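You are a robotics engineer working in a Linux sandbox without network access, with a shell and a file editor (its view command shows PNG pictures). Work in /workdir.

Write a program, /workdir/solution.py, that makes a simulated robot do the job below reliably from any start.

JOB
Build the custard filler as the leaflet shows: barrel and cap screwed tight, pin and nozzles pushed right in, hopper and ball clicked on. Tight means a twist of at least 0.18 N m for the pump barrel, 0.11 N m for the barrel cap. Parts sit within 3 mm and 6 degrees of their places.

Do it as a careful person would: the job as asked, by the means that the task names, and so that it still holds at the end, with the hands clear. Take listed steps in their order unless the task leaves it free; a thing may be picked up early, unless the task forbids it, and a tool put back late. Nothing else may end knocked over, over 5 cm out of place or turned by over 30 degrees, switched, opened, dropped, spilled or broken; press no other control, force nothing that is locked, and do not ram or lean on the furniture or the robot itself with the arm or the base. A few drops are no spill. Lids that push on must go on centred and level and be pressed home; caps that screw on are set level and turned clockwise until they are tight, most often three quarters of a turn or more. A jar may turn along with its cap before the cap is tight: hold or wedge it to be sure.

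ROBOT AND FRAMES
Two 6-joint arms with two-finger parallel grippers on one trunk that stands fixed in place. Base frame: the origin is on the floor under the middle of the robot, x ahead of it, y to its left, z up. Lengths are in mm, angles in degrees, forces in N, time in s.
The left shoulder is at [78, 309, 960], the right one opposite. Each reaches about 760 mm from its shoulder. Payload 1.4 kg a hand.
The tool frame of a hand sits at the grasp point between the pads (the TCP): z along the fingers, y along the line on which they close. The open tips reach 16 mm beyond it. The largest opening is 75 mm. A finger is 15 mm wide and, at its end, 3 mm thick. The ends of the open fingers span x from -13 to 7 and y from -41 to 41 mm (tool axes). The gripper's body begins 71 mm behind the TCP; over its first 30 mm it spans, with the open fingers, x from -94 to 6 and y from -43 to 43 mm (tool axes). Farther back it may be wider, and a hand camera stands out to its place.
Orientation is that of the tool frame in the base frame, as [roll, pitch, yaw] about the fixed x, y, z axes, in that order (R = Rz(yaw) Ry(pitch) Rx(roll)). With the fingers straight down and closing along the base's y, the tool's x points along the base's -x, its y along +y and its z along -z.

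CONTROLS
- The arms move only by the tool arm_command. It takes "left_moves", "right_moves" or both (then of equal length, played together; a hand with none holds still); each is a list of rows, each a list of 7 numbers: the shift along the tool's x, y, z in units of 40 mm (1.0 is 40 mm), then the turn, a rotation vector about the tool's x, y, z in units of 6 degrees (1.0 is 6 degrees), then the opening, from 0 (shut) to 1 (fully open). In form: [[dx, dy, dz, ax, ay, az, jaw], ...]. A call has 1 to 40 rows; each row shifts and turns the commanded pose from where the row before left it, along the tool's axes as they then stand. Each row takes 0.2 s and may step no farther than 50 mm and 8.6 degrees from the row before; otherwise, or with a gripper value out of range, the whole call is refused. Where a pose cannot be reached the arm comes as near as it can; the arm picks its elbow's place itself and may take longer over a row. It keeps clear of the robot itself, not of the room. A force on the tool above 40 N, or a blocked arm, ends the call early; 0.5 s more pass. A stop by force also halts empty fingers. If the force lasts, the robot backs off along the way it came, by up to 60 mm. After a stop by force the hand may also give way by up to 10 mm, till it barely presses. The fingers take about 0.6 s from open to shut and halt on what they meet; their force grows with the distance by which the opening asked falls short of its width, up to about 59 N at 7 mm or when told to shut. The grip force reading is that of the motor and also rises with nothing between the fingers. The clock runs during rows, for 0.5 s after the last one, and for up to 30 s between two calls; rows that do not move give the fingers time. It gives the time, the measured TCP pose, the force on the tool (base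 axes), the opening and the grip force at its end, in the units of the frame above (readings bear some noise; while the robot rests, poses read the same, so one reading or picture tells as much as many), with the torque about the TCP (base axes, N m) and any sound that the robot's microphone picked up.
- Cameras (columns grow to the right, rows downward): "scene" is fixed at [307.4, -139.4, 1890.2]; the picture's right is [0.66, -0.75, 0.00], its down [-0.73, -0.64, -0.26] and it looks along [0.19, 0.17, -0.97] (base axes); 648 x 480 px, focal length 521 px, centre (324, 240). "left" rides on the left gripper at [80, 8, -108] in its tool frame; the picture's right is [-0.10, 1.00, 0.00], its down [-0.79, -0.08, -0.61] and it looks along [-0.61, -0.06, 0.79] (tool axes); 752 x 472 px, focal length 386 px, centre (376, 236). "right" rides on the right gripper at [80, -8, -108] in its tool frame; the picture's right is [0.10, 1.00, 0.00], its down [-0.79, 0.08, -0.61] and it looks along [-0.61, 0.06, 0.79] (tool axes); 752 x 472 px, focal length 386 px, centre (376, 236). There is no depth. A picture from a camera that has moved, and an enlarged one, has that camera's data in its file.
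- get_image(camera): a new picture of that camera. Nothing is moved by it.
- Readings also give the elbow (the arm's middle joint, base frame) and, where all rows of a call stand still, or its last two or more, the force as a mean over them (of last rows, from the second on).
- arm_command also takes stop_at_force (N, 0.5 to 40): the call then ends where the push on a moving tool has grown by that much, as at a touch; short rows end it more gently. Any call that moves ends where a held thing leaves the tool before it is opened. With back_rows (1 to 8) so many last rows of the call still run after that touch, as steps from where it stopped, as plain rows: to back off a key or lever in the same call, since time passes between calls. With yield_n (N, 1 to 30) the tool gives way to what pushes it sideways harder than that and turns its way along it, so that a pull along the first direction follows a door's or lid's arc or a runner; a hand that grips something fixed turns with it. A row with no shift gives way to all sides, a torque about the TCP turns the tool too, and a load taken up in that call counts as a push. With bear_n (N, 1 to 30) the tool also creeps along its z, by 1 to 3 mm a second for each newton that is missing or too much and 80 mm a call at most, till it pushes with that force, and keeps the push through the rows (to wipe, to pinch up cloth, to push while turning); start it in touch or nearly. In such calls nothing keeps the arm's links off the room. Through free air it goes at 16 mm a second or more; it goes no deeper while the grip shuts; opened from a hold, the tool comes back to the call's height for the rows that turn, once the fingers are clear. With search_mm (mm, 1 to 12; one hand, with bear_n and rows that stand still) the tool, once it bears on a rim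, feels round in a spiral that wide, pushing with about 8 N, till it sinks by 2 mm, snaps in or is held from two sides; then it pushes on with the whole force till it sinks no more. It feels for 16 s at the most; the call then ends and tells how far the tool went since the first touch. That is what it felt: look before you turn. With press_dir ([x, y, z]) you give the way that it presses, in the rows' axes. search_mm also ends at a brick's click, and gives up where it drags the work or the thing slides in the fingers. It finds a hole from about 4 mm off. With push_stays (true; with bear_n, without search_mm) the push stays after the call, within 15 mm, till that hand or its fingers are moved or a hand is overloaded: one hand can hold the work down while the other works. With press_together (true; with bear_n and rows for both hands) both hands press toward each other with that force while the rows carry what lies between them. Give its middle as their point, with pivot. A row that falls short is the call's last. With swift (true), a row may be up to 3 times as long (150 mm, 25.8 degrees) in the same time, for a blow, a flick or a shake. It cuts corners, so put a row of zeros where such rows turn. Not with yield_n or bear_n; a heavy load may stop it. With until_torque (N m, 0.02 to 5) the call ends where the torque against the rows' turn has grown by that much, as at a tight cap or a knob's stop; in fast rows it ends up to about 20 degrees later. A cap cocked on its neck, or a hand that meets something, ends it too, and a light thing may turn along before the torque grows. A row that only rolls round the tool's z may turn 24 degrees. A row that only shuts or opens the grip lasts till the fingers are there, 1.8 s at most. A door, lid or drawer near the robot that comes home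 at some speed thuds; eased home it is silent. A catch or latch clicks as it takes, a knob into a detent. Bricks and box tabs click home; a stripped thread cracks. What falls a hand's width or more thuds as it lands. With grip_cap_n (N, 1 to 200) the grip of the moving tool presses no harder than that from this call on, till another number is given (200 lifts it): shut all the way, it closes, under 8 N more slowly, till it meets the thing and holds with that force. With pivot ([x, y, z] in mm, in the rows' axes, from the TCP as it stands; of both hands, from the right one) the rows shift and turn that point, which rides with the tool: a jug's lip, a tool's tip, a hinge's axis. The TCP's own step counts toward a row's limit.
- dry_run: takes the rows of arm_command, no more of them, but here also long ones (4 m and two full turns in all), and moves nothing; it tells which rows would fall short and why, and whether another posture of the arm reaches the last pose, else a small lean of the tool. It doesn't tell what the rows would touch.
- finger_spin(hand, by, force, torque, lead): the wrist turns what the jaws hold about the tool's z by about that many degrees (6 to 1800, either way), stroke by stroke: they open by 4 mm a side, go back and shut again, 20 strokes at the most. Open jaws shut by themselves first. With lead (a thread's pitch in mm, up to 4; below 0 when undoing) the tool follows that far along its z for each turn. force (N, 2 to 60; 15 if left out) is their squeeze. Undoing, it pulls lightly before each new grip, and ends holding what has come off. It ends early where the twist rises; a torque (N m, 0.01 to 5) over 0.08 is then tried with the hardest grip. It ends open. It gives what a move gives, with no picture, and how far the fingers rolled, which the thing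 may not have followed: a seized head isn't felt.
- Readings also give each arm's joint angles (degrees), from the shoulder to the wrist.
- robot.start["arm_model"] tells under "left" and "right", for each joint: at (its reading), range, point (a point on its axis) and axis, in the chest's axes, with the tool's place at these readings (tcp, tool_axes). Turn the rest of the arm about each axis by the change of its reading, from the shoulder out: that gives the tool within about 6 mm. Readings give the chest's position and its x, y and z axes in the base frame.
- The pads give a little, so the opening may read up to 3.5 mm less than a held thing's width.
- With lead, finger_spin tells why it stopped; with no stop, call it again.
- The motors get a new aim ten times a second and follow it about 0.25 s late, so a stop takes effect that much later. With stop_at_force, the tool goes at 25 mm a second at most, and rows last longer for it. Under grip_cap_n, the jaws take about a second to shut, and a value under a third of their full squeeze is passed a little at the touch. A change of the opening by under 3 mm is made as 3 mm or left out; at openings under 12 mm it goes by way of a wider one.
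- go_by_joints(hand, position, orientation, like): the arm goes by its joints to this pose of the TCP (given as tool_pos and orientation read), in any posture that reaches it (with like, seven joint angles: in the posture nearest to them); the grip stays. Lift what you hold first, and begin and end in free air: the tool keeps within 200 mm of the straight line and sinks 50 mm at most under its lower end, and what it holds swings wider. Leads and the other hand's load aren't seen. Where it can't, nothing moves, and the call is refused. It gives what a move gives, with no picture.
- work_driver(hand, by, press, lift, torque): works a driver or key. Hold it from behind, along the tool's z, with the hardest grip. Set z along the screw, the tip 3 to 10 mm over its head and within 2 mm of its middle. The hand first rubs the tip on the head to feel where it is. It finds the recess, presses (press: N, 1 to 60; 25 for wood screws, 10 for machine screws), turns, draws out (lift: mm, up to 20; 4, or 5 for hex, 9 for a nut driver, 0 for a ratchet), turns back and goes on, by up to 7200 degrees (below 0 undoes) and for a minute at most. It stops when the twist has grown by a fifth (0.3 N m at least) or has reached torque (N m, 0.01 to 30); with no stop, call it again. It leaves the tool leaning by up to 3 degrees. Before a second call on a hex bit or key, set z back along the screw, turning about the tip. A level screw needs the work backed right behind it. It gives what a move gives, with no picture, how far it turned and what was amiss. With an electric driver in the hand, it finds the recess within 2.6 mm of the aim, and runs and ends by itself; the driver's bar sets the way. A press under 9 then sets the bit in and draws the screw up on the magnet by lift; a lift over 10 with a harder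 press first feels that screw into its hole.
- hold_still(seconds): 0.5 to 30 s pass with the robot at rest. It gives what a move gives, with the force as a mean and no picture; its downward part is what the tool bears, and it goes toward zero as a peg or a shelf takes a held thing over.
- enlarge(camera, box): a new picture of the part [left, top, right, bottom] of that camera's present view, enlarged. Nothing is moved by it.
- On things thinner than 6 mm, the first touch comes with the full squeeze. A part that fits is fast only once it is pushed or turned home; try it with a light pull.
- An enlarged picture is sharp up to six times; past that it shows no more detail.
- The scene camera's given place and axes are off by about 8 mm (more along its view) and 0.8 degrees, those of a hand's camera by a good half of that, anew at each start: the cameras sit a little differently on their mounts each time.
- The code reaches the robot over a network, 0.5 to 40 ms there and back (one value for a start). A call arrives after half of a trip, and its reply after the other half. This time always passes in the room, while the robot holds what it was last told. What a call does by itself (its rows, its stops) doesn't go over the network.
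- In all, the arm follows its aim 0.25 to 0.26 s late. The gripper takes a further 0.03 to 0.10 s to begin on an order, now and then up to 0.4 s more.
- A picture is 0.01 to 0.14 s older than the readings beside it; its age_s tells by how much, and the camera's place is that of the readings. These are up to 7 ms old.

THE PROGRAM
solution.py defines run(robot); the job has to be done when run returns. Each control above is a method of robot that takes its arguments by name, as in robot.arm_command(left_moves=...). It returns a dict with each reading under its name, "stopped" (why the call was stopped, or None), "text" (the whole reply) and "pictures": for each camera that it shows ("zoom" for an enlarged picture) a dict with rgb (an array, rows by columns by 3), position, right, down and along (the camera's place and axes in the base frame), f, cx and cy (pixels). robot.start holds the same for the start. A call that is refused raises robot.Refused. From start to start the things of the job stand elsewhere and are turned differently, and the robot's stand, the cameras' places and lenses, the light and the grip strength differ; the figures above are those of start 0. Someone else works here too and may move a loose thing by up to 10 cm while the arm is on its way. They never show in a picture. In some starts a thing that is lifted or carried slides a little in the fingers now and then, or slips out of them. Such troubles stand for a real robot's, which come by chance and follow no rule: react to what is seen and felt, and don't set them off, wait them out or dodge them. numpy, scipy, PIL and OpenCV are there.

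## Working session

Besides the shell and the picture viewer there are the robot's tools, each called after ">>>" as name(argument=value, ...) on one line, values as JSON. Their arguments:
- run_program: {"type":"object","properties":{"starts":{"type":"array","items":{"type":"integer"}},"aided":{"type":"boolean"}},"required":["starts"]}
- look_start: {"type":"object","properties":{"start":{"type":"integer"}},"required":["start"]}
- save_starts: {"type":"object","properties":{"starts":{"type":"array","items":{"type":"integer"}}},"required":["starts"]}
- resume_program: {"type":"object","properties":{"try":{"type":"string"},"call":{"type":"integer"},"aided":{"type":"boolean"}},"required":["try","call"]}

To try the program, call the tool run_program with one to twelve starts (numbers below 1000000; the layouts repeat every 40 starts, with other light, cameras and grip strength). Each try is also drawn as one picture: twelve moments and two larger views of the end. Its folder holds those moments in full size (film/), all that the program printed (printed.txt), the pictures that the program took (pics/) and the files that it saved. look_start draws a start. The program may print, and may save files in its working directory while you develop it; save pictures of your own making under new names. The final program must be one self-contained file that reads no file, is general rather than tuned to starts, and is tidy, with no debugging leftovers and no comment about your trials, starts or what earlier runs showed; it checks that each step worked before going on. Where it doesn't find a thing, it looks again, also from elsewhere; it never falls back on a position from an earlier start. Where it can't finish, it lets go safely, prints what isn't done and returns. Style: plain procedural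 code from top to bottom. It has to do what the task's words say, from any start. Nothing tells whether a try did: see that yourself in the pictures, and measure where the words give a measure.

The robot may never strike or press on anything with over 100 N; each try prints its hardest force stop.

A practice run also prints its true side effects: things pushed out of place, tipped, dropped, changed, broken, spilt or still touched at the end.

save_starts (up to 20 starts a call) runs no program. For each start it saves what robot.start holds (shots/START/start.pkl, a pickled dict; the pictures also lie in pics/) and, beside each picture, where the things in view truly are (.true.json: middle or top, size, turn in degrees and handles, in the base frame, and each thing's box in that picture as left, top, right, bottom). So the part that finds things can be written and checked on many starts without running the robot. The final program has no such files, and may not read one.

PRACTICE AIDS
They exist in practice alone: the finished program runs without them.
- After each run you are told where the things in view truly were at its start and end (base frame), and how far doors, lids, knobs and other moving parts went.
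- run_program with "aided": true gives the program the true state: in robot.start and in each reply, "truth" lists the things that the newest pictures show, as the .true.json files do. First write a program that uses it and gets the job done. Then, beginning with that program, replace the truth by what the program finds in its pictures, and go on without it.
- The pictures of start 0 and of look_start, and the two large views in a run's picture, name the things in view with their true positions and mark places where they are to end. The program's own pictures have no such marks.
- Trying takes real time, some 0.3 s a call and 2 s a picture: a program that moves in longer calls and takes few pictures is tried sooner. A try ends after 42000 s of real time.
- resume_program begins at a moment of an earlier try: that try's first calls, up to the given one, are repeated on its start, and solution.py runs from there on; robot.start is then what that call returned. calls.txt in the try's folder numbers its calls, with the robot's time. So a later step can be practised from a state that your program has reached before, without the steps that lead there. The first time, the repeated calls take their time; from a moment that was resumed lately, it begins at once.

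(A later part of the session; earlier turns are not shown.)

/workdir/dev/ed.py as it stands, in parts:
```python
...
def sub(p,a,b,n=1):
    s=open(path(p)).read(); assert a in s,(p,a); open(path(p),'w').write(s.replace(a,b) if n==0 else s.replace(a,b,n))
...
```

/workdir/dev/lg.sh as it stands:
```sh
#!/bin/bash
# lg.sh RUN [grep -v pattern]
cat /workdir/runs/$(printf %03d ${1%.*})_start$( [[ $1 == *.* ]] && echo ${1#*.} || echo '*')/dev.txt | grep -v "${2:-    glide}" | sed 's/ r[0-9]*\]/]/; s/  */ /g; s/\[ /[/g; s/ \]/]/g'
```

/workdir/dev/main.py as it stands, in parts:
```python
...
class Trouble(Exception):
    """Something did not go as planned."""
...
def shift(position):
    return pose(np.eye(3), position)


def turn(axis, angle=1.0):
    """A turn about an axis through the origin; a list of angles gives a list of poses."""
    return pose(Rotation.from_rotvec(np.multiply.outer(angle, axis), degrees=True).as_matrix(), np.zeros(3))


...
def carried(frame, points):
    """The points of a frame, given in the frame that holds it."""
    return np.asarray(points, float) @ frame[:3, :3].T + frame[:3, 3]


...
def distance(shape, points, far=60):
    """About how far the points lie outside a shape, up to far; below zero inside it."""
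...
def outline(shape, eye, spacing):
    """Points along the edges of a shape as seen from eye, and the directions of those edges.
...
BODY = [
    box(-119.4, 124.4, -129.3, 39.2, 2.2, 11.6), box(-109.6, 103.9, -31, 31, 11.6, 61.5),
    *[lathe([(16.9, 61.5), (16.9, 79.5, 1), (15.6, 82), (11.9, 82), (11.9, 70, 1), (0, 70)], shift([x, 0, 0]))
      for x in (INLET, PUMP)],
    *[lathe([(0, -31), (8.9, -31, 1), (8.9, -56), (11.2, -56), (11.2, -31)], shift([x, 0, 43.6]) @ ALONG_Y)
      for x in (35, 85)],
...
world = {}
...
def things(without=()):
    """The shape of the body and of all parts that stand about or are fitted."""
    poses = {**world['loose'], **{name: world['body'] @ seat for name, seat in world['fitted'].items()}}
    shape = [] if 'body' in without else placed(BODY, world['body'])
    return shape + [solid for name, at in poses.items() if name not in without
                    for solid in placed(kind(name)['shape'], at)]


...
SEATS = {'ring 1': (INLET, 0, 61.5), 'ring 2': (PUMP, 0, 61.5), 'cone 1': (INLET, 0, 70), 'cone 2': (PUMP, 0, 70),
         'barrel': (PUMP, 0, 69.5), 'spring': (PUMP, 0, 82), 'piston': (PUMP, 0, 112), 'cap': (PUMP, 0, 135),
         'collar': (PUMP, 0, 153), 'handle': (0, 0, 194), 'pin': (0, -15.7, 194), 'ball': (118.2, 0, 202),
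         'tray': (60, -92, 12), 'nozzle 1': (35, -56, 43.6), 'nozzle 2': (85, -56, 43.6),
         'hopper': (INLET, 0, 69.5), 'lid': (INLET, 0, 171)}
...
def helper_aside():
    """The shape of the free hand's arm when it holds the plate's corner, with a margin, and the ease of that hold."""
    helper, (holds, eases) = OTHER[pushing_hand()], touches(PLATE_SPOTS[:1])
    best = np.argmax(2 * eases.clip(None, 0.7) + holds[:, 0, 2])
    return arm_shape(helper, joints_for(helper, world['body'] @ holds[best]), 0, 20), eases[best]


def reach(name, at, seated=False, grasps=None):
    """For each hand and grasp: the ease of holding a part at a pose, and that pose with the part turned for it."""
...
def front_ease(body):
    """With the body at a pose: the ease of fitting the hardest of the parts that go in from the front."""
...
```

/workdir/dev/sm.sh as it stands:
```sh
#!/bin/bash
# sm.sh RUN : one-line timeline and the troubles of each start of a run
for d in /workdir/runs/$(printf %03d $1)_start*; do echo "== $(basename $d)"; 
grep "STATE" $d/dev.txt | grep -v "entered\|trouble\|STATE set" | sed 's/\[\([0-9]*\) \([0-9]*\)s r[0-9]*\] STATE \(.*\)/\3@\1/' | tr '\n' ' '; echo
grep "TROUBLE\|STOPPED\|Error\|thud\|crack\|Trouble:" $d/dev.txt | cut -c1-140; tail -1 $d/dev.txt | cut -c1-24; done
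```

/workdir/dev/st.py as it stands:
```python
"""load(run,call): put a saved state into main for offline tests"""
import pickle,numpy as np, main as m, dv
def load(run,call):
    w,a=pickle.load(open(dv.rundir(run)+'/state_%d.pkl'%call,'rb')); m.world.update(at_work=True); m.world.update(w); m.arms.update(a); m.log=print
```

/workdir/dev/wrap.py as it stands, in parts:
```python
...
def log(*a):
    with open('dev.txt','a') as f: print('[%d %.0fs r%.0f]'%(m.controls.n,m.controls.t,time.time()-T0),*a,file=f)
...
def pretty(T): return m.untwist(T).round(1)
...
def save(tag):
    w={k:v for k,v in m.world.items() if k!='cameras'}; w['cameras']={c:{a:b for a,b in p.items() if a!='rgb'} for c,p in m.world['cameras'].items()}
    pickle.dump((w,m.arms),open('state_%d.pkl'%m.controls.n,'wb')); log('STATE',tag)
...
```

```bash
cd /workdir/dev; ./sm.sh 71; ./lg.sh 71 "    glide\|runup\|  fit \|TRUTH\|rock\|trim" | cut -c1-120 | head -90
```

```text
== 071_start57

[1230 1596s r2810] TROUBLE the nozzle 2 is out of reach 
[1237 1662s r2999] TROUBLE the nozzle 2 is out of reach 
[1244 1727s r3188] TROUBLE the nozzle 2 is out of reach 
[1251 1792s r3370] TROUBLE the nozzle 2 is out of reach 
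[1258 1857s r3553] TROUBLE the nozzle 2 is out of reach 
[1265 1922s r3732] TROUBLE the nozzle 2 is out of reach 
main.Trouble: the nozzle 2 is out of reach
main.Trouble: the nozzle 2 is out of reach

[1230 1596s] search ('nozzle 2',) 0.85 [2.057e+02 -8.030e+01 2.590e+01 -6.000e-01 -9.000e-01 -2.000e-01]
[1230 1596s] search ('nozzle 2',) 0.00 None
[1230 1596s] candidate nozzle 2 0 0.85 [np.float64(0.84)]
[1230 1596s] TROUBLE the nozzle 2 is out of reach 
[1230 1596s] STATE trouble
[1237 1662s] search ('nozzle 2',) 0.85 [207.3 -80.8 25. -0.6 -2.1 -0.5]
[1237 1662s] search ('nozzle 2',) 0.00 None
[1237 1662s] candidate nozzle 2 0 0.85 [np.float64(0.85)]
[1237 1662s] TROUBLE the nozzle 2 is out of reach 
[1237 1662s] STATE trouble
[1244 1727s] search ('nozzle 2',) 0.87 [2.07e+02 -8.06e+01 2.51e+01 -2.00e-01 -2.10e+00 -4.00e-01]
[1244 1727s] search ('nozzle 2',) 0.00 None
[1244 1727s] candidate nozzle 2 0 0.87 [np.float64(0.88)]
[1244 1727s] TROUBLE the nozzle 2 is out of reach 
[1244 1727s] STATE trouble
[1251 1792s] search ('nozzle 2',) 0.87 [2.067e+02 -8.040e+01 2.520e+01 -1.000e-01 -2.100e+00 -3.000e-01]
[1251 1792s] search ('nozzle 2',) 0.00 None
[1251 1792s] candidate nozzle 2 0 0.87 [np.float64(0.88)]
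[1251 1792s] TROUBLE the nozzle 2 is out of reach 
[1251 1792s] STATE trouble
[1258 1857s] search ('nozzle 2',) 0.85 [207.2 -80.6 25.1 -0.4 -2.1 -0.4]
[1258 1857s] search ('nozzle 2',) 0.00 None
[1258 1857s] candidate nozzle 2 0 0.85 [np.float64(0.85)]
[1258 1857s] TROUBLE the nozzle 2 is out of reach 
[1258 1857s] STATE trouble
[1265 1922s] search ('nozzle 2',) 0.85 [207.1 -80.5 24.8 -0.3 -2.1 -0.4]
[1265 1922s] search ('nozzle 2',) 0.00 None
[1265 1922s] candidate nozzle 2 0 0.85 [np.float64(0.85)]
[1265 1922s] TROUBLE the nozzle 2 is out of reach 
[1265 1922s] STATE trouble
[1265 1922s] Traceback (most recent call last):
 File "/workdir/dev/main.py", line 2120, in build
 put_in(name)
 ~~~~~~^^^^^^
 File "/workdir/dev/main.py", line 1941, in put_in
 hand, part = bring(name), kind(name)
 ~~~~~^^^^^^
 File "/workdir/dev/main.py", line 1910, in bring
 hand, place = pick(name)
 ~~~~^^^^^^
 File "/workdir/dev/main.py", line 1436, in pick
 raise Trouble('the %s is out of reach' % name)
main.Trouble: the nozzle 2 is out of reach

During handling of the above exception, another exception occurred:

Traceback (most recent call last):
 File "/workdir/dev/wrap.py", line 68, in guarded
 try: f()
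 ~^^
 File "solution.py", line 8, in job
 build(); stand_back()
 ~~~~~^^
 File "/workdir/dev/main.py", line 2132, in build
 raise Trouble(trouble)
main.Trouble: the nozzle 2 is out of reach
```

```bash
cd /workdir/dev; cat > t41.py <<'E'
import pickle,sys,numpy as np
L=pickle.load(open('/workdir/runs/071_start57/log.pkl','rb'))
for l in L:
    t=l[3].get('truth')
    if t: print(l[0],l[1],[(x['name'][:8],x['centre']) for x in t if 'nozzle' in x['name'] or 'drip' in x['name']])
E
python3 t41.py | awk 'NR<4 || NR%6==0'; cat > t42.py <<'E'
import st, sys, time, numpy as np, main as m
from main import *
import wrap
np.set_printoptions(suppress=True,linewidth=200,precision=2)
st.load(sys.argv[1],int(sys.argv[2])); m.log=print; m.pretty=wrap.pretty
name='nozzle 2'; goal=world['body']@shift(SEATS[name])
print(wrap.pretty(world['body']),wrap.pretty(world['loose'][name]))
s,t=reach(name,world['loose'][name]),reach(name,goal,True)
print('source',s[0][1]); print('target',t[0][1]); print('helper',helper_aside()[1]); print(front_ease(world['body']))
E
python3 t42.py 69.57 1225; python3 t42.py 69.44 1168
```

```text
1226 arm_command [('drip cat', [325.0, -324.0, 776.0]), ('filling ', [200.0, -437.0, 772.0]), ('filling ', [353.0, -318.0, 796.0])]
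1227 arm_command [('drip cat', [325.0, -324.0, 776.0]), ('filling ', [200.0, -437.0, 772.0]), ('filling ', [353.0, -318.0, 796.0])]
1228 hold_still [('drip cat', [325.0, -324.0, 776.0]), ('filling ', [200.0, -437.0, 772.0]), ('filling ', [353.0, -318.0, 796.0])]
1231 arm_command [('drip cat', [325.0, -324.0, 776.0]), ('filling ', [200.0, -437.0, 772.0]), ('filling ', [353.0, -318.0, 796.0])]
1237 get_image [('drip cat', [325.0, -324.0, 776.0]), ('filling ', [200.0, -437.0, 772.0]), ('filling ', [353.0, -318.0, 796.0])]
1243 enlarge [('drip cat', [325.0, -324.0, 776.0]), ('filling ', [200.0, -437.0, 772.0]), ('filling ', [353.0, -318.0, 796.0])]
1249 hold_still [('drip cat', [325.0, -324.0, 776.0]), ('filling ', [200.0, -437.0, 772.0]), ('filling ', [353.0, -318.0, 796.0])]
1255 arm_command [('drip cat', [325.0, -324.0, 776.0]), ('filling ', [200.0, -437.0, 772.0]), ('filling ', [353.0, -318.0, 796.0])]
1261 arm_command [('drip cat', [325.0, -324.0, 776.0]), ('filling ', [200.0, -437.0, 772.0]), ('filling ', [353.0, -318.0, 796.0])]
[ 425.5 -366.8  749.4    1.2    0.9 -139.4] [ 201.2 -454.6  764.4   -0.    -0.  -134.4]
source [ 0.78  0.72  0.65  0.59  0.48  0.3   0.22  0.06 -1.   -1.   -1.   -1.   -1.   -1.   -1.   -1.   -1.   -1.   -1.   -1.  ]
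target [-1. -1. -1. -1. -1. -1. -1. -1. -1. -1. -1. -1. -1. -1. -1. -1. -1. -1. -1. -1.]
helper 0.6888031051109512
-1.0
[ 432.6 -379.8  753.7   -0.3   -0.3 -143.6] [ 207.6 -452.6  771.9   -0.    -0.  -138.2]
source [ 0.71  0.64  0.56  0.46  0.28  0.21  0.02 -1.   -1.   -1.   -1.   -1.   -1.   -1.   -1.   -1.   -1.   -1.   -1.   -1.  ]
target [-1.   -1.   -1.   -1.   -1.   -1.   -1.   -1.   -1.   -1.   -1.   -1.   -1.   -1.   -1.   -1.    0.37  0.13 -1.   -1.  ]
helper 0.5503337492325409
0.3656816631029489
```

```bash
cd /workdir/dev; ls ../runs/068_start44 | grep -v state; grep -rl "side effect" ../runs/068_start44 --include=*.txt --include=*.json | head; cat > t43.py <<'E'
import st, sys, time, numpy as np, main as m
from main import *
import wrap
np.set_printoptions(suppress=True,linewidth=200,precision=2)
st.load(sys.argv[1],int(sys.argv[2])); m.log=lambda *a:None; m.pretty=wrap.pretty
middle, edges = -45 * Y, outline(BODY[:2], 500 * Z, 10)[0]
print(wrap.pretty(world['board']))
def parts(body):
    kept, names, eases = dict(world), list(SEATS), []
    for name in ('pin','nozzle 1','nozzle 2'):
        world.update(body=body, loose={}, fitted={before: shift(SEATS[before]) for before in names[:names.index(name)]})
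        eases.append(reach(name, body @ shift(SEATS[name]), True)[0].max())
    world.update(kept); return eases
for d,heading in ((0,0),(36,-30),(36,0),(36,30),(36,60),(20,30)):
    row=[]
    for yaw in (-26,-20,-14,-8,-2):
        at=shift(d*turn(Z,heading)[:3,0])@world['board']@shift(middle)@turn(Z,yaw)@shift(-middle)
        row.append('%4.1f %4.1f %4.1f c%3.0f'%(*parts(at),distance(things(['body']),carried(at,edges)).min()))
    print('%2d %3d'%(d,heading),' | '.join(row),flush=True)
E
export OMP_NUM_THREADS=1 OPENBLAS_NUM_THREADS=1; (python3 t43.py 69.57 76 > /tmp/a.txt &  python3 t43.py 69.44 82 > /tmp/b.txt; wait); cat /tmp/a.txt /tmp/b.txt
```

```text
calls.txt
dev.txt
film
film.png
fits.pkl
log.pkl
my
pics
printed.txt
solution.py
[ 403.5 -366.2  744.6   -0.    -0.  -135.6]
 0   0  0.5  0.4  0.5 c 45 |  0.9  0.6  0.0 c 41 |  0.9  0.6 -1.0 c 42 |  1.0  0.5 -1.0 c 49 |  1.0  0.2 -1.0 c 57
36 -30 -1.0 -1.0 -1.0 c 44 | -1.0 -1.0 -1.0 c 49 |  0.2  0.2  0.2 c 53 |  0.7  0.7  0.2 c 55 |  1.0  0.9  0.2 c 60
36   0 -1.0 -1.0 -1.0 c 34 |  0.2  0.2  0.2 c 40 |  0.7  0.7  0.7 c 48 |  0.9  0.9  0.5 c 46 |  1.0  1.0  0.2 c 42
36  30  0.3  0.3  0.3 c 29 |  0.7  0.8  0.9 c 37 |  0.9  1.0  0.8 c 36 |  0.9  1.0  0.3 c 28 |  1.0  1.1  0.2 c 26
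36  60  0.7  0.6  0.6 c 37 |  0.9  0.9  1.0 c 31 |  0.9  1.0  0.3 c 20 |  0.9  1.0 -1.0 c 17 |  1.0  1.0 -1.0 c 23
20  30  0.4  0.4  0.4 c 45 |  0.8  0.7  0.8 c 50 |  0.9  1.0  0.3 c 41 |  1.0  1.0  0.1 c 37 |  1.0  0.9 -1.0 c 39
[ 414.4 -374.8  751.8   -0.    -0.  -138.6]
 0   0 -1.0 -1.0 -1.0 c 41 |  0.3  0.3  0.3 c 37 |  0.7  0.7  0.1 c 38 |  0.9  0.8 -1.0 c 45 |  1.0  0.9 -1.0 c 53
36 -30 -1.0 -1.0 -1.0 c 42 | -1.0 -1.0 -1.0 c 47 | -1.0 -1.0 -1.0 c 54 | -1.0 -1.0 -1.0 c 56 |  0.4  0.4  0.3 c 55
36   0 -1.0 -1.0 -1.0 c 29 | -1.0 -1.0 -1.0 c 35 | -1.0 -1.0 -1.0 c 43 |  0.4  0.3  0.4 c 42 |  0.8  0.8  0.7 c 37
36  30 -1.0 -1.0 -1.0 c 26 | -1.0 -1.0 -1.0 c 33 |  0.4  0.4  0.4 c 33 |  0.9  0.9  1.0 c 24 |  0.9  1.0  0.6 c 21
36  60  0.3  0.3  0.3 c 35 |  0.7  0.7  0.8 c 28 |  0.9  1.0  1.1 c 17 |  0.9  1.0  0.6 c 13 |  0.9  1.0 -1.0 c 19
20  30 -1.0 -1.0 -1.0 c 41 |  0.1  0.1  0.1 c 48 |  0.5  0.4  0.5 c 38 |  0.9  1.0  0.4 c 33 |  0.9  1.0 -1.0 c 35
```

```bash
cd /workdir/dev; wc -l src/*; grep -n "def make_room" -A95 src/h_job.py
```

```text
   225 src/a_geometry.py
    87 src/b_kit.py
   152 src/c_vision.py
   379 src/d_arm.py
   307 src/e_looking.py
   226 src/f_planning.py
   632 src/g_handling.py
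   154 src/h_job.py
  2162 total
3:def make_room():
4-    """Slides the body a little aside where the robot's own stand is too close to its front.
5-
6-    The hand draws it by its inlet, and takes some of its weight off the board.
7-    """
8-    if front_ease(world['body']) > 0.3:
9-        return
10-    middle, inlet, edges = -45 * Y, (INLET, 0, 66), outline(BODY[:2], 500 * Z, 10)[0]
11-    goals = [shift(36 * turn(Z, heading)[:3, 0]) @ world['board'] @ shift(middle) @ turn(Z, yaw) @ shift(-middle)
12-             for heading in (-45, -15, 15, 45) for yaw in (-10, -5, 0, 5, 10)]
13-    goal = max(goals, key=lambda at: min(front_ease(at), distance(things(['body']), carried(at, edges)).min() / 25))
14-    goal = shift(0.2 * carried(goal - world['board'], middle)) @ goal  # the arm flexes by that much under the pull
15-    hand, force = nearer_hand(goal[:3, 3]), 10
16-    tools = np.array([grasp_at(inlet, heading, tilt, True) for heading in range(0, 360, 10) for tilt in (6, 18, 30)])
17-    reach_down(hand, 'ring 1', tools, 3 * ease(hand, goal @ tools[:, None], 52, things(['body'])) - tools[:, 2, 2], 52)
18-    shut_jaw(hand, 60)
19-    try:
20-        for _ in range(24):
21-            before, here = tool_of(hand), carried(world['body'], inlet)
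22-            way, spin = carried(goal - world['body'], middle) * [1, 1, 0], untwist(goal @ inverse(world['body']))[5]
23-            log('room', force, way.round(1), round(spin, 1), arms[hand]['force']); truth('none')  #dev
24-            if length(way) < 3:
25-                break
26-            push(hand, shift(here) @ turn(Z, np.clip(2 * spin, -12, 12)) @ shift(-here) @ before, here,
27-                 np.outer(force - np.array([2, 1, 0, 0, 0]), way / length(way)) + min(force + 1, 14) * Z)
28-            world['body'] = shift((tool_of(hand) - before)[:3, 3] * [1, 1, 0]) @ world['body']
29-            look(hand, 'ring 1', 4)
30-            if carried(goal - world['body'], middle) @ way < 0:
31-                break
32-            force = raised(hand, force, 1.5 * (length(carried(world['body'], inlet) - here) < 3))
33-    finally:
34-        relax(hand)
35-        open_jaw(hand, 52)
36-    glide(hand, shift(40 * Z) @ tool_of(hand))
37-    look(hand, 'ring 1', 4)
38-    log('room', pretty(inverse(goal) @ world['body']), front_ease(world['body'])); truth('none'); save('room')  #dev
39-
40-
41-def ease_off():
42-    """Takes all strain off, and frees the hands that hold no part. Tells whether a hand has lost its part."""
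43-    lost = False
44-    for hand in sorted(SIDE, key=lambda hand: not arms[hand]['held']):
45-        arm, name = arms[hand], arms[hand]['held']
46-        if arm['home']:
47-            continue
48-        relax(hand)
49-        set_aim(hand, resting(hand))
50-        if name in world['fitted']:
51-            let_go(hand, way_of(name))
52-        elif name and not holding(hand):
53-            lost, world['loose'][name] = True, held_pose(hand)
54-            let_go(hand)
55-        elif not name or not entered(hand, name):
56-            glide(hand, shift(30 * Z) @ tool_of(hand))
57-    for hand in SIDE:
58-        if arms[OTHER[hand]]['stays']:
59-            travel(hand, HOME)
60-            arms[OTHER[hand]]['stays'] = []
61-    return lost
62-
63-
64-def find_body_again():
65-    """Seeks the body with the scene camera, in case it has been moved."""
66-    for hand in SIDE:
67-        travel(hand, HOME)
68-    at, quality = find_body()
69-    moved = at @ inverse(world['body_in_scene']) @ world['board']
70-    if quality > 0.42:
71-        world['body'] = shift((moved[:3, 3] - world['board'][:3, 3]) * [1, 1, 0] + world['board'][:3, 3]) @ pose(moved[:3, :3], 0 * Z)
72-    world['body_lost'] = False
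73-
74-
75-def recover(name, tries):
76-    """Gets ready for another try at a part. After two tries with one grasp, the part is set down to be taken anew."""
77-    lost = ease_off()
78-    hand = next((hand for hand in SIDE if arms[hand]['held']), None)
79-    stuck = hand and kind(name)['fit'] == 'push' and entered(hand, name)
80-    if stuck and tries % 2 == 0:
81-        world['loose'][name] = held_pose(hand)
82-        let_go(hand, way_of(name))
83-    elif hand and not stuck:
84-        pressed = name == 'lid' and name not in world['clicked'] and entered(hand, name)
85-        if entered(hand, name):
86-            glide(hand, shift((kind(name)['entry'] + 15 - short_of(hand, name)) * Z) @ tool_of(hand), 40)
87-        if pressed or tries % 2 == 0:
88-            put_aside(hand)
89-        if pressed:  # a hopper that has gone down without its click has to be lifted before it can click
90-            world['loose']['hopper'] = world['body'] @ world['fitted'].pop('hopper')
91-            world['done'].remove('hopper')
92-    if world['body_lost'] and not stuck:
93-        find_body_again()
94-    if lost:
95-        if length(world['loose'][name][:2, 3] - carried(world['body'], SEATS[name])[:2]) < 25:
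96-            world['fitted'][name] = inverse(world['body']) @ world['loose'].pop(name)
97-        else:
98-            find_again(name, carried(world['loose'][name], kind(name)['middle']))
```

```bash
cd /workdir/dev; cat t43.py; cat go.py; cat ed.py; cat build.py
```

```text
import st, sys, time, numpy as np, main as m
from main import *
import wrap
np.set_printoptions(suppress=True,linewidth=200,precision=2)
st.load(sys.argv[1],int(sys.argv[2])); m.log=lambda *a:None; m.pretty=wrap.pretty
middle, edges = -45 * Y, outline(BODY[:2], 500 * Z, 10)[0]
print(wrap.pretty(world['board']))
def parts(body):
    kept, names, eases = dict(world), list(SEATS), []
    for name in ('pin','nozzle 1','nozzle 2'):
        world.update(body=body, loose={}, fitted={before: shift(SEATS[before]) for before in names[:names.index(name)]})
        eases.append(reach(name, body @ shift(SEATS[name]), True)[0].max())
    world.update(kept); return eases
for d,heading in ((0,0),(36,-30),(36,0),(36,30),(36,60),(20,30)):
    row=[]
    for yaw in (-26,-20,-14,-8,-2):
        at=shift(d*turn(Z,heading)[:3,0])@world['board']@shift(middle)@turn(Z,yaw)@shift(-middle)
        row.append('%4.1f %4.1f %4.1f c%3.0f'%(*parts(at),distance(things(['body']),carried(at,edges)).min()))
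    print('%2d %3d'%(d,heading),' | '.join(row),flush=True)
"""go.py RUN CALL 'python code' : writes the dev solution (self-contained unless it resumes); go.py alone: the whole job"""
import sys, subprocess
subprocess.run(['python3','/workdir/dev/build.py'],check=True)
if len(sys.argv)==1: sys.argv+=['-','0','m.job_with_saves()']
res=None if sys.argv[1]=='-' else (int(sys.argv[1].split('.')[0]),int(sys.argv[2]))+tuple(sys.argv[1].split('.')[1:])
body=''.join('    '+l+'\n' for l in sys.argv[3].split('\n'))
if sys.argv[3]=='m.job_with_saves()':
    body="    g=m.get_ready; m.get_ready=lambda:(g(),save('ready')); m.run(m.controls)\n"
main=open('/workdir/dev/main.py').read(); wrap=open('/workdir/dev/wrap.py').read().replace('import main as m, dv','import main as m')
open('/workdir/solution.py','w').write("import sys, types\nfor n,s in (('main',%r),('wrap',%r)):\n    sys.modules[n]=types.ModuleType(n); exec(compile(s,'/workdir/dev/'+n+'.py','exec'),sys.modules[n].__dict__)\nfrom wrap import *\nfrom main import *\nfrom wrap import log\ndef job():\n"%(main,wrap)+body+"def run(robot):\n    begin(robot,%r); guarded(job)\n"%(res,))
def path(p): return '/workdir/dev/src/'+p+('' if p.endswith('.py') else '.py')
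def sub(p,a,b,n=1):
    s=open(path(p)).read(); assert a in s,(p,a); open(path(p),'w').write(s.replace(a,b) if n==0 else s.replace(a,b,n))
def between(p,a,b,new):
    s=open(path(p)).read(); i=s.index(a); j=s.index(b,i) if b else len(s); open(path(p),'w').write(s[:i]+new+s[j:])
import glob
s=''.join(open(f).read() for f in sorted(glob.glob('/workdir/dev/src/*.py')))
open('/workdir/dev/main.py','w').write(s)
open('/workdir/dev/final.py','w').write(''.join(l for l in s.splitlines(True) if not l.rstrip().endswith('#dev')).rstrip()+'\n')
```

```bash
cd /workdir/dev; cat src/h_job.py | sed -n 98,160p; cat src/f_planning.py
```

```text
            find_again(name, carried(world['loose'][name], kind(name)['middle']))


def build():
    """Fits the parts in the leaflet's order, with a few more tries for each where something goes wrong."""
    tries, name, troubled = dict.fromkeys(SEATS, 0), None, False
    while len(world['done']) < len(SEATS):
        try:
            if troubled:
                recover(name, tries[name])
            name, troubled = next(name for name in SEATS if name not in world['done']), False
            if not world['fitted'] and name in world['loose'] and tries[name] < 2:
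                make_room()
            if name not in world['fitted']:
                put_in(name)
            else:
                check_seat(nearer_hand(carried(world['body'], SEATS[name])), name, False)
            if kind(name)['tight']:
                save('set ' + name)  #dev
                screw(name)
            world['done'].append(name)
            truth(name); save(name)  #dev
        except (Trouble, ValueError, controls.Refused) as trouble:
            log('TROUBLE', trouble, __import__('traceback').format_exc() if isinstance(trouble, ValueError) else ''); save('trouble')  #dev
            tries[name], troubled = tries[name] + 1, True
            if tries[name] == 6:
                raise Trouble(trouble)


def stand_back():
    """Sets down what the hands hold and takes them home."""
    ease_off()
    for hand, arm in arms.items():
        if arm['held'] and entered(hand, arm['held']):
            let_go(hand, way_of(arm['held']))
        elif arm['held']:
            put_aside(hand)
    for hand, arm in arms.items():
        if not arm['home']:
            travel(hand, HOME)


def run(robot):
    global controls
    controls = robot
    world.clear()
    world['done'] = []
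    try:
        try:
            get_ready()
            build()
        finally:
            stand_back()
    except (Trouble, robot.Refused) as trouble:
        print('Stopped: %s.' % trouble)
    missing = [name for name in SEATS if name not in world['done']]
    print('Not done: %s.' % ', '.join(missing) if missing else 'The custard filler is built.')
# ---------------------------------------------------------------- choosing grasps

FINGERTIP, FINGER_CORNER = np.array([1, 0, 15.0]), np.array([7, 0, 15.5])
PLATE_SPOTS = [(x, y, 12) for y in (-115, -60) for x in (-105, -70, -40, -15)]

# The leaflet's order, and each part's seat in the body's frame.
SEATS = {'ring 1': (INLET, 0, 61.5), 'ring 2': (PUMP, 0, 61.5), 'cone 1': (INLET, 0, 70), 'cone 2': (PUMP, 0, 70),
         'barrel': (PUMP, 0, 69.5), 'spring': (PUMP, 0, 82), 'piston': (PUMP, 0, 112), 'cap': (PUMP, 0, 135),
         'collar': (PUMP, 0, 153), 'handle': (0, 0, 194), 'pin': (0, -15.7, 194), 'ball': (118.2, 0, 202),
         'tray': (60, -92, 12), 'nozzle 1': (35, -56, 43.6), 'nozzle 2': (85, -56, 43.6),
         'hopper': (INLET, 0, 69.5), 'lid': (INLET, 0, 171)}

# pinches: where the lowest corner of the fingers may take the part. headings: which way they may point in its frame.
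# steepest: how far they may tilt. width: across the pinch. squeeze: the grip's force.
# entry: how far from its seat the part comes to the mouth. lean: how it leans there. step: how far aside it tries
# if it sticks there. bite: how far past the mouth it counts as inside. play: how far off its line it may then seem.
# drop: how far from its seat it is let go. mate: the part that it goes into or onto.
# fit: whether it is loose, pushed in or pressed till it snaps. tight: the twist that it is screwed to.
HANDLING = {
    'ring': dict(pinches=[(x, 0, 6.5) for x in (-21, 21)], width=6, squeeze=12, entry=20.5, lean=8, bite=1.8, drop=15),
    'cone': dict(pinches=[(0, 0, 14)], width=12, squeeze=20, entry=12, drop=1),
    'barrel': dict(pinches=[(0, 0, 50)], width=44, squeeze=20, entry=12.5, drop=6, tight=0.18),
    'spring': dict(pinches=[(0, 0, 17)], width=32, squeeze=10, entry=63, bite=8, play=8, step=2.8, drop=49,
                   mate='barrel'),
    'piston': dict(pinches=[(0, 0, 52)], width=12, squeeze=25, entry=33, play=5, step=2, drop=2, mate='barrel'),
    'cap': dict(pinches=[(0, 0, 3)], width=55.5, squeeze=25, entry=36, play=13, drop=6, mate='piston', tight=0.11),
    'collar': dict(pinches=[(0, 0, 3)], width=26, squeeze=25, entry=32, play=13, drop=3, mate='piston'),
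    'handle': dict(pinches=[(118.3, 0, 9.5)], headings=(70, 90, 110, 250, 270, 290), width=8, squeeze=60, entry=20,
                   lean=10, play=12, drop=0),
    'pin': dict(pinches=[(0, 2.2, -4.5)], steepest=34, width=17.5, squeeze=60, entry=42, drop=14, fit='push'),
    'ball': dict(pinches=[(0, 0, 4)], width=32, squeeze=60, entry=16, bite=2.5, play=6, drop=0.5, mate='handle',
                 fit='snap'),
    'tray': dict(pinches=[(x, 0, 7) for x in (-48.7, 48.7)], headings=(90, 270), width=2.4, squeeze=30, entry=5,
                 lean=7, play=5, drop=1),
    'nozzle': dict(pinches=[(0, -10.5, -7)], width=19.8, squeeze=60, entry=23, lean=8, bite=0.2, play=2.6, drop=0, fit='push'),
    'hopper': dict(pinches=[(x, 0, 86) for x in (-50.7, 50.7)], steepest=66, width=3.4, squeeze=40, entry=12.5, drop=1.5),
    # The hopper only clicks on under a push along its middle, which it gets through the lid's knob.
    'lid': dict(pinches=[(0, 0, 15)], width=23, squeeze=30, entry=8, play=5, drop=1, mate='hopper', fit='snap'),
}


# The handle has play in its fork, the ball moves it, and the tray has play in its frame: how well they are centred.
TOLERANCES = dict(handle=(1.6, 3, 2), ball=(9, 1.2, 2.5), tray=(1.4, 1.4, 2))

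# For parts that lie awkwardly: where the middle of the pads may take them, and how far they may lean when set upright.
RESCUES = dict(hopper=([(x, 0, 99) for x in (-50.7, 50.7)], 10), handle=([(118.3, 0, 16)], 30), collar=([(0, 0, 7)], 45),
               cone=([(0, 0, 18)], 30), pin=([(0, -7, 0)], 0), nozzle=([(0, -8, 0)], 0), piston=([(0, 0, 50)], 30),
               spring=([(0, 0, 18)], 33), barrel=([(0, 0, 52)], 20))


def grasp_at(pinch, heading, tilt, upright):
    """The tool's pose for a pinch. The more the fingers are tilted, the deeper they take an upright part."""
    tool = pointing(heading, tilt) @ shift(-FINGERTIP - upright * np.clip((tilt - 10) / 5, 0, 6) * X)
    return shift(pinch - Z * carried(tool, FINGER[0])[:, 2].min()) @ tool


for key, part in KIT.items():
    part.update(headings=(90,), steepest=54, lean=0, bite=4, play=3.5, step=1.2, mate=None, fit='loose', tight=0)
    part.update(HANDLING[key], way=Y if part['axis'] is Y else -Z)
    ways = list(itertools.product(part['pinches'], part['headings'], range(-22 if part['axis'] is Y else -2, part['steepest'] + 1, 4)))
    part['grasps'] = np.array([grasp_at(*way, part['axis'] is not Y) for way in ways])
    part['slant'] = np.array([abs(tilt - 20) / 150 for _, _, tilt in ways])
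    # Steep fingers lie along the hopper's round rim as a chord. They only serve to fetch it from far off.
    part['steep'] = np.array([max(0, tilt - 34) * (key == 'hopper') for _, _, tilt in ways])
    part['grasps'] = shift(np.outer(part['steep'], [0, 0.6, 0.25])) @ part['grasps']
    if part['axis'] is Y:
        part['turns'] = turn(Y, np.arange(-60, 61, 5))
    else:
        part['turns'] = turn(Z, np.arange(0, 360, 6 if part['axis'] is Z else 180 if key == 'tray' else 360))
    if key in ('spring', 'collar', 'barrel'):  # both ends are alike
        flip = shift((part['edges'][:, 2].min() + part['edges'][:, 2].max()) * Z) @ turn(X, 180)
        part['turns'] = np.vstack([part['turns'], part['turns'] @ flip])
    if key in RESCUES:
        pads, most = RESCUES[key]
        tilts = range(-40, 41, 10) if key == 'hopper' else range(-130, 131, 10)
        ways = list(itertools.product(pads, (90,) if part['axis'] is Z else (90, 270), tilts))
        part['rescues'] = np.array([shift(pad) @ pointing(*way) @ shift([-1, 0, -11]) for pad, *way in ways])
        leans = turn(part['rescues'][:, :3, 1] * np.array([[np.clip(tilt - np.clip(tilt, -10, 30), -most, most)]
                                                           for _, _, tilt in ways]))
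        part['leans'] = np.array([inverse(part['foot']) @ grounded(part, lean) for lean in leans])


def ease(hand, tools, gap, shape):
    """How well the arm can pass through each row of tool poses: above 0 if it can, and about 1 if with ease."""
    joints = joints_for(hand, tools)
    room = np.minimum((room_in_joints(joints) - 2) / 18, (joints[..., 2] - 22) / 45).min(-1)  # a bent elbow is steadier
    free, possible = np.full(room.shape, -1.0), (room > 0) & (tools[..., 0, 2, 2] < -0.25)
    if possible.any():
        gaps = clearance(hand, joints[possible].reshape(-1, 6), gap, shape, touch=True)
        free[possible] = (gaps.reshape(possible.sum(), -1).min(1) - 2) / 12
    return np.minimum(room, free).clip(None, 1) + 0.03 * (room + free).clip(None, 5) * (np.minimum(room, free) > 0)


def pushing_hand():
    """The hand on the pump's side. It pushes the pin and the nozzles in, and leaves the free plate to the other."""
    return max(SIDE, key=lambda hand: SIDE[hand] * world['body'][1, 0])


def touches(spots):
    """The tool's poses, in the body's frame, in which the free hand's shut fingers bear on some spots, and their eases."""
    tools = np.array([shift(spot) @ pointing(*way) @ shift(-FINGER_CORNER)
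                      for spot, *way in itertools.product(spots, range(-60, 241, 10), (0, 15, 30, 38, 45))])
    eases, overhead = (ease(OTHER[pushing_hand()], shift(np.outer(heights, Z)) @ world['body'] @ tools[:, None], 0, things())
                       for heights in ([0, 30], [70, 110]))
    return tools, np.where(eases > 0, eases * (0.8 + 0.2 * overhead.clip(-1, 1)), -9)


def helper_aside():
    """The shape of the free hand's arm when it holds the plate's corner, with a margin, and the ease of that hold."""
    helper, (holds, eases) = OTHER[pushing_hand()], touches(PLATE_SPOTS[:1])
    best = np.argmax(2 * eases.clip(None, 0.7) + holds[:, 0, 2])
    return arm_shape(helper, joints_for(helper, world['body'] @ holds[best]), 0, 20), eases[best]


def reach(name, at, seated=False, grasps=None):
    """For each hand and grasp: the ease of holding a part at a pose, and that pose with the part turned for it."""
    part = kind(name)
    steps = np.outer([part['drop'], part['entry'] + 10], -at[:3, :3] @ part['way']) if seated else np.outer([0, 45], Z)
    poses, shape = at @ part['turns'], things([name])
    tools = shift(steps) @ (poses @ (part['grasps'] if grasps is None else grasps)[:, None])[:, :, None]
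    most = np.full(2, np.inf)
    if seated and part['fit'] == 'push':  # one hand pushes, and leaves the other room to hold the body
        helper, room = helper_aside()
        shape, most = shape + helper, np.array([1.5 * room if hand == pushing_hand() else -1 for hand in SIDE])
    eases = np.array([ease(hand, tools, min(75, part['width'] + (8 if seated else 18)), shape) for hand in SIDE])
    eases = np.minimum(eases, most[:, None, None])
    if seated:
        eases[:, part['steep'] > 0] = -1
    level = 1 - np.abs(tools[:, :, 0, 2, 1]) * (0.4 if seated else 0.8)
    eases = np.where(eases > 0, eases * level, -1)
    return eases.max(-1), poses[eases.argmax(-1)]


def best_grasp(name, source, target):
    """Of two reaches: the least ease, the hand, the tool's pose in the part's frame, and the part's two poses."""
    least = np.minimum(source[0], target[0])
    worth = np.where(least > 0, least + 0.2 * (source[0] + target[0]) - kind(name)['slant'] - kind(name)['steep'] / 15, -9)
    k = np.unravel_index(worth.argmax(), worth.shape)
    return least[k], list(SIDE)[k[0]], kind(name)['grasps'][k[1]], source[1][k], target[1][k]


def free_places(name, lies=(), yaws=(-20, 0, 20)):
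    """Poses on the board where a part could be set down, upright or lying in one of the given ways."""
    part, taken = kind(name), placed(things([name]) + world['cradles'], inverse(world['board']))

    def room(poses):
        skins = np.array([carried(at, part['skin']) for at in poses])
        return np.minimum(distance(taken, skins) - 15, -distance([BOARD], skins * [1, 1, 0] - 50 * Z)).min(1)

    spots = np.mgrid[-440:460:20, -160:130:20, 0:1].reshape(3, -1).T
    spots = spots[peaks(spots, room(shift(spots) @ part['foot']), 60, 20)]
    poses = np.array([shift(spot) @ turn(Z, yaw) @ lie for spot in spots for lie in (part['foot'], *lies)
                      for yaw in ((0,) if part['axis'] is Z and lie[2, 2] > 0.9 else yaws)]).reshape(-1, 4, 4)
    return world['board'] @ poses[room(poses) > -5] if len(poses) else poses


def plan_rescue(name, target):
    """For a part that lies awkwardly: chooses the first of up to three moves after which a grasp takes it to its seat."""
    part = kind(name)
    source = reach(name, world['loose'][name], grasps=part['rescues'])
    for places in (free_places(name), free_places(name, [lie for lie in part['lies'] if lie[2, 2] < 0.9], range(0, 360, 30))):
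        upright = places[:, 2, 2] > 0.9
        leans = np.where(upright[:, None, None, None], part['leans'], np.eye(4))
        takes = np.array([reach(name, place, grasps=part['rescues'])[0] for place in places])
        leaves = [reach(name, place, grasps=lean @ part['rescues']) for place, lean in zip(places, leans)]
        eases = np.array([leave[0] for leave in leaves]) * (1 - 0.5 * length(leans[:, None, :, :2, 2]))
        onward = np.array([best_grasp(name, reach(name, place), target)[0] if good else -1
                           for place, good in zip(places, upright)])
        for _ in range(3):
            worth = np.minimum(np.minimum(source[0], eases), onward[:, None, None]) + 0.02 * (source[0] + eases)
            place, *k = np.unravel_index(worth.argmax(), worth.shape)
            if worth.max() > 0.12:
                log('  rescue', name, _, worth.max().round(2), k, pretty(inverse(world['board']) @ places[place]))  #dev
                return (list(SIDE)[k[0]], part['rescues'][k[1]], source[1][k[0], k[1]], inverse(leans[place, k[1]]),
                        leaves[place][1][k[0], k[1]])
            onward = np.minimum(np.minimum(takes[:, None], eases).max((2, 3)), onward).max(1)
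    return None


def plan(name, goal):
    """Chooses how to take a part to its seat or, where no one grasp does that well, to a free place on the way.

    Gives the hand, the grasp, the part's pose for it, a change of the part's frame that makes it fit where it is to go,
    and the free place or None. Gives None if the part is out of reach.
    """
    source, target = reach(name, world['loose'][name]), reach(name, goal, True)
    least, *choice, end = best_grasp(name, source, target)
    best = 3 * least, *choice, inverse(end) @ goal, None
    for place in free_places(name) if least < 0.25 and source[0].max() > 0 else ():
        between = reach(name, place)
        first, *choice, end = best_grasp(name, source, between)
        second = best_grasp(name, between, target)[0]
        worth = min(first, second) + 0.2 * second - length(place[:3, 3] - world['loose'][name][:3, 3]) / 2000
        best = max(best, (worth if min(first, second) > 0 else -1, *choice, np.eye(4), end), key=lambda result: result[0])
    log('  grasp', name, best[1], 'tilt', round(np.degrees(np.arccos(-best[2][2, 2]))), round(best[0], 2), best[-1] is None) if best[0] > 0 else 0  #dev
    return best[1:] if best[0] > 0 else plan_rescue(name, target) if 'rescues' in kind(name) else None


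def front_ease(body):
    """With the body at a pose: the ease of fitting the hardest of the parts that go in from the front."""
    kept, names, eases = dict(world), list(SEATS), []
    for name in (name for name in names if kind(name)['way'] is Y):
        world.update(body=body, loose={}, fitted={before: shift(SEATS[before]) for before in names[:names.index(name)]})
        eases.append(reach(name, body @ shift(SEATS[name]), True)[0].max())
    world.update(kept)
    return min(eases)


def plan_strokes(name):
    """Chooses the hand and the grasp that can turn a fitted part farthest. Gives the tool's poses in the part's frame."""
    post = placed([box(-24, 21, -25, 25, 61, 215)], world['body'])  # with a margin, since the body turns if it is brushed
    part, shape, best = kind(name), things([name]) + post, (0, None, [])
    holds = turn(Z, np.arange(354, -1, -6)) @ part['grasps'][:, None]
    for hand in SIDE:
        tools = (world['body'] @ shift(SEATS[name]) @ holds)[:, :, None]
        for row, eases in zip(holds, ease(hand, tools, part['width'] + 10, shape)):
            first = eases.argmin()
            for good, run in itertools.groupby(np.roll(np.arange(len(row)), -first), lambda k: eases[k] > 0.3):
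                run = list(run)
                best = max(best, (good * eases[run].clip(0, 0.7).sum(), hand, row[run]), key=lambda result: result[0])
    if len(best[2]) < 4:
        raise Trouble('there is no room to turn the %s' % name)
    return best[1:]


VERBOSE = True; log = print  #dev
```

```bash
cd /workdir/dev; python3 - <<'E'
from ed import *
sub('h_job',"for heading in (-45, -15, 15, 45) for yaw in (-10, -5, 0, 5, 10)]","for heading in (-60, -30, 0, 30, 60) for yaw in (-16, -10, 0, 10, 16)]")
sub('h_job',"""save('room')  #dev
""","""save('room')  #dev
    if front_ease(world['body']) < 0.3:
        raise Trouble('the body still stands too close')
""")
E
python3 build.py
cat > t44.py <<'E'
import st, sys, time, numpy as np, main as m
from main import *
import wrap
np.set_printoptions(suppress=True,linewidth=200,precision=2)
st.load(sys.argv[1],int(sys.argv[2])); m.log=lambda *a:None; m.pretty=wrap.pretty
middle, edges = -45 * Y, outline(BODY[:2], 500 * Z, 10)[0]
t=time.time()
for heading in (-60, -30, 0, 30, 60):
    row=[]
    for yaw in (-16, -10, 0, 10, 16):
        at=shift(36*turn(Z,heading)[:3,0])@world['board']@shift(middle)@turn(Z,yaw)@shift(-middle)
        row.append('%5.2f c%3.0f'%(front_ease(at),distance(things(['body']),carried(at,edges)).min()))
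    print(heading,' | '.join(row),flush=True)
print(time.time()-t)
E
(python3 t44.py 69.57 76 > /tmp/a.txt &  python3 t44.py 69.44 82 > /tmp/b.txt; wait); cat /tmp/a.txt /tmp/b.txt
```

```text
-60 -1.00 c 37 |  0.24 c 36 | -1.00 c 45 |  0.11 c 51 | -1.00 c 46
-30 -1.00 c 53 |  0.38 c 54 |  0.21 c 59 |  0.05 c 48 |  0.17 c 47
0  0.40 c 45 |  0.53 c 49 |  0.24 c 42 | -1.00 c 35 |  0.07 c 36
30  0.94 c 40 |  0.48 c 30 |  0.22 c 27 | -1.00 c 34 | -1.00 c 38
60  0.32 c 23 |  0.26 c 17 | -1.00 c 26 | -1.00 c 37 | -1.00 c 38
125.3536868095398
-60 -1.00 c 35 | -1.00 c 37 | -1.00 c 47 |  0.11 c 48 |  0.26 c 46
-30 -1.00 c 52 | -1.00 c 55 |  0.33 c 52 |  0.10 c 41 |  0.16 c 39
0 -1.00 c 41 |  0.16 c 45 |  0.57 c 37 |  0.16 c 29 |  0.13 c 29
30  0.36 c 37 |  0.81 c 26 |  0.40 c 22 |  0.10 c 29 | -1.00 c 33
60  0.86 c 20 |  0.62 c 13 | -1.00 c 22 | -1.00 c 33 | -1.00 c 36
124.66395378112793
```

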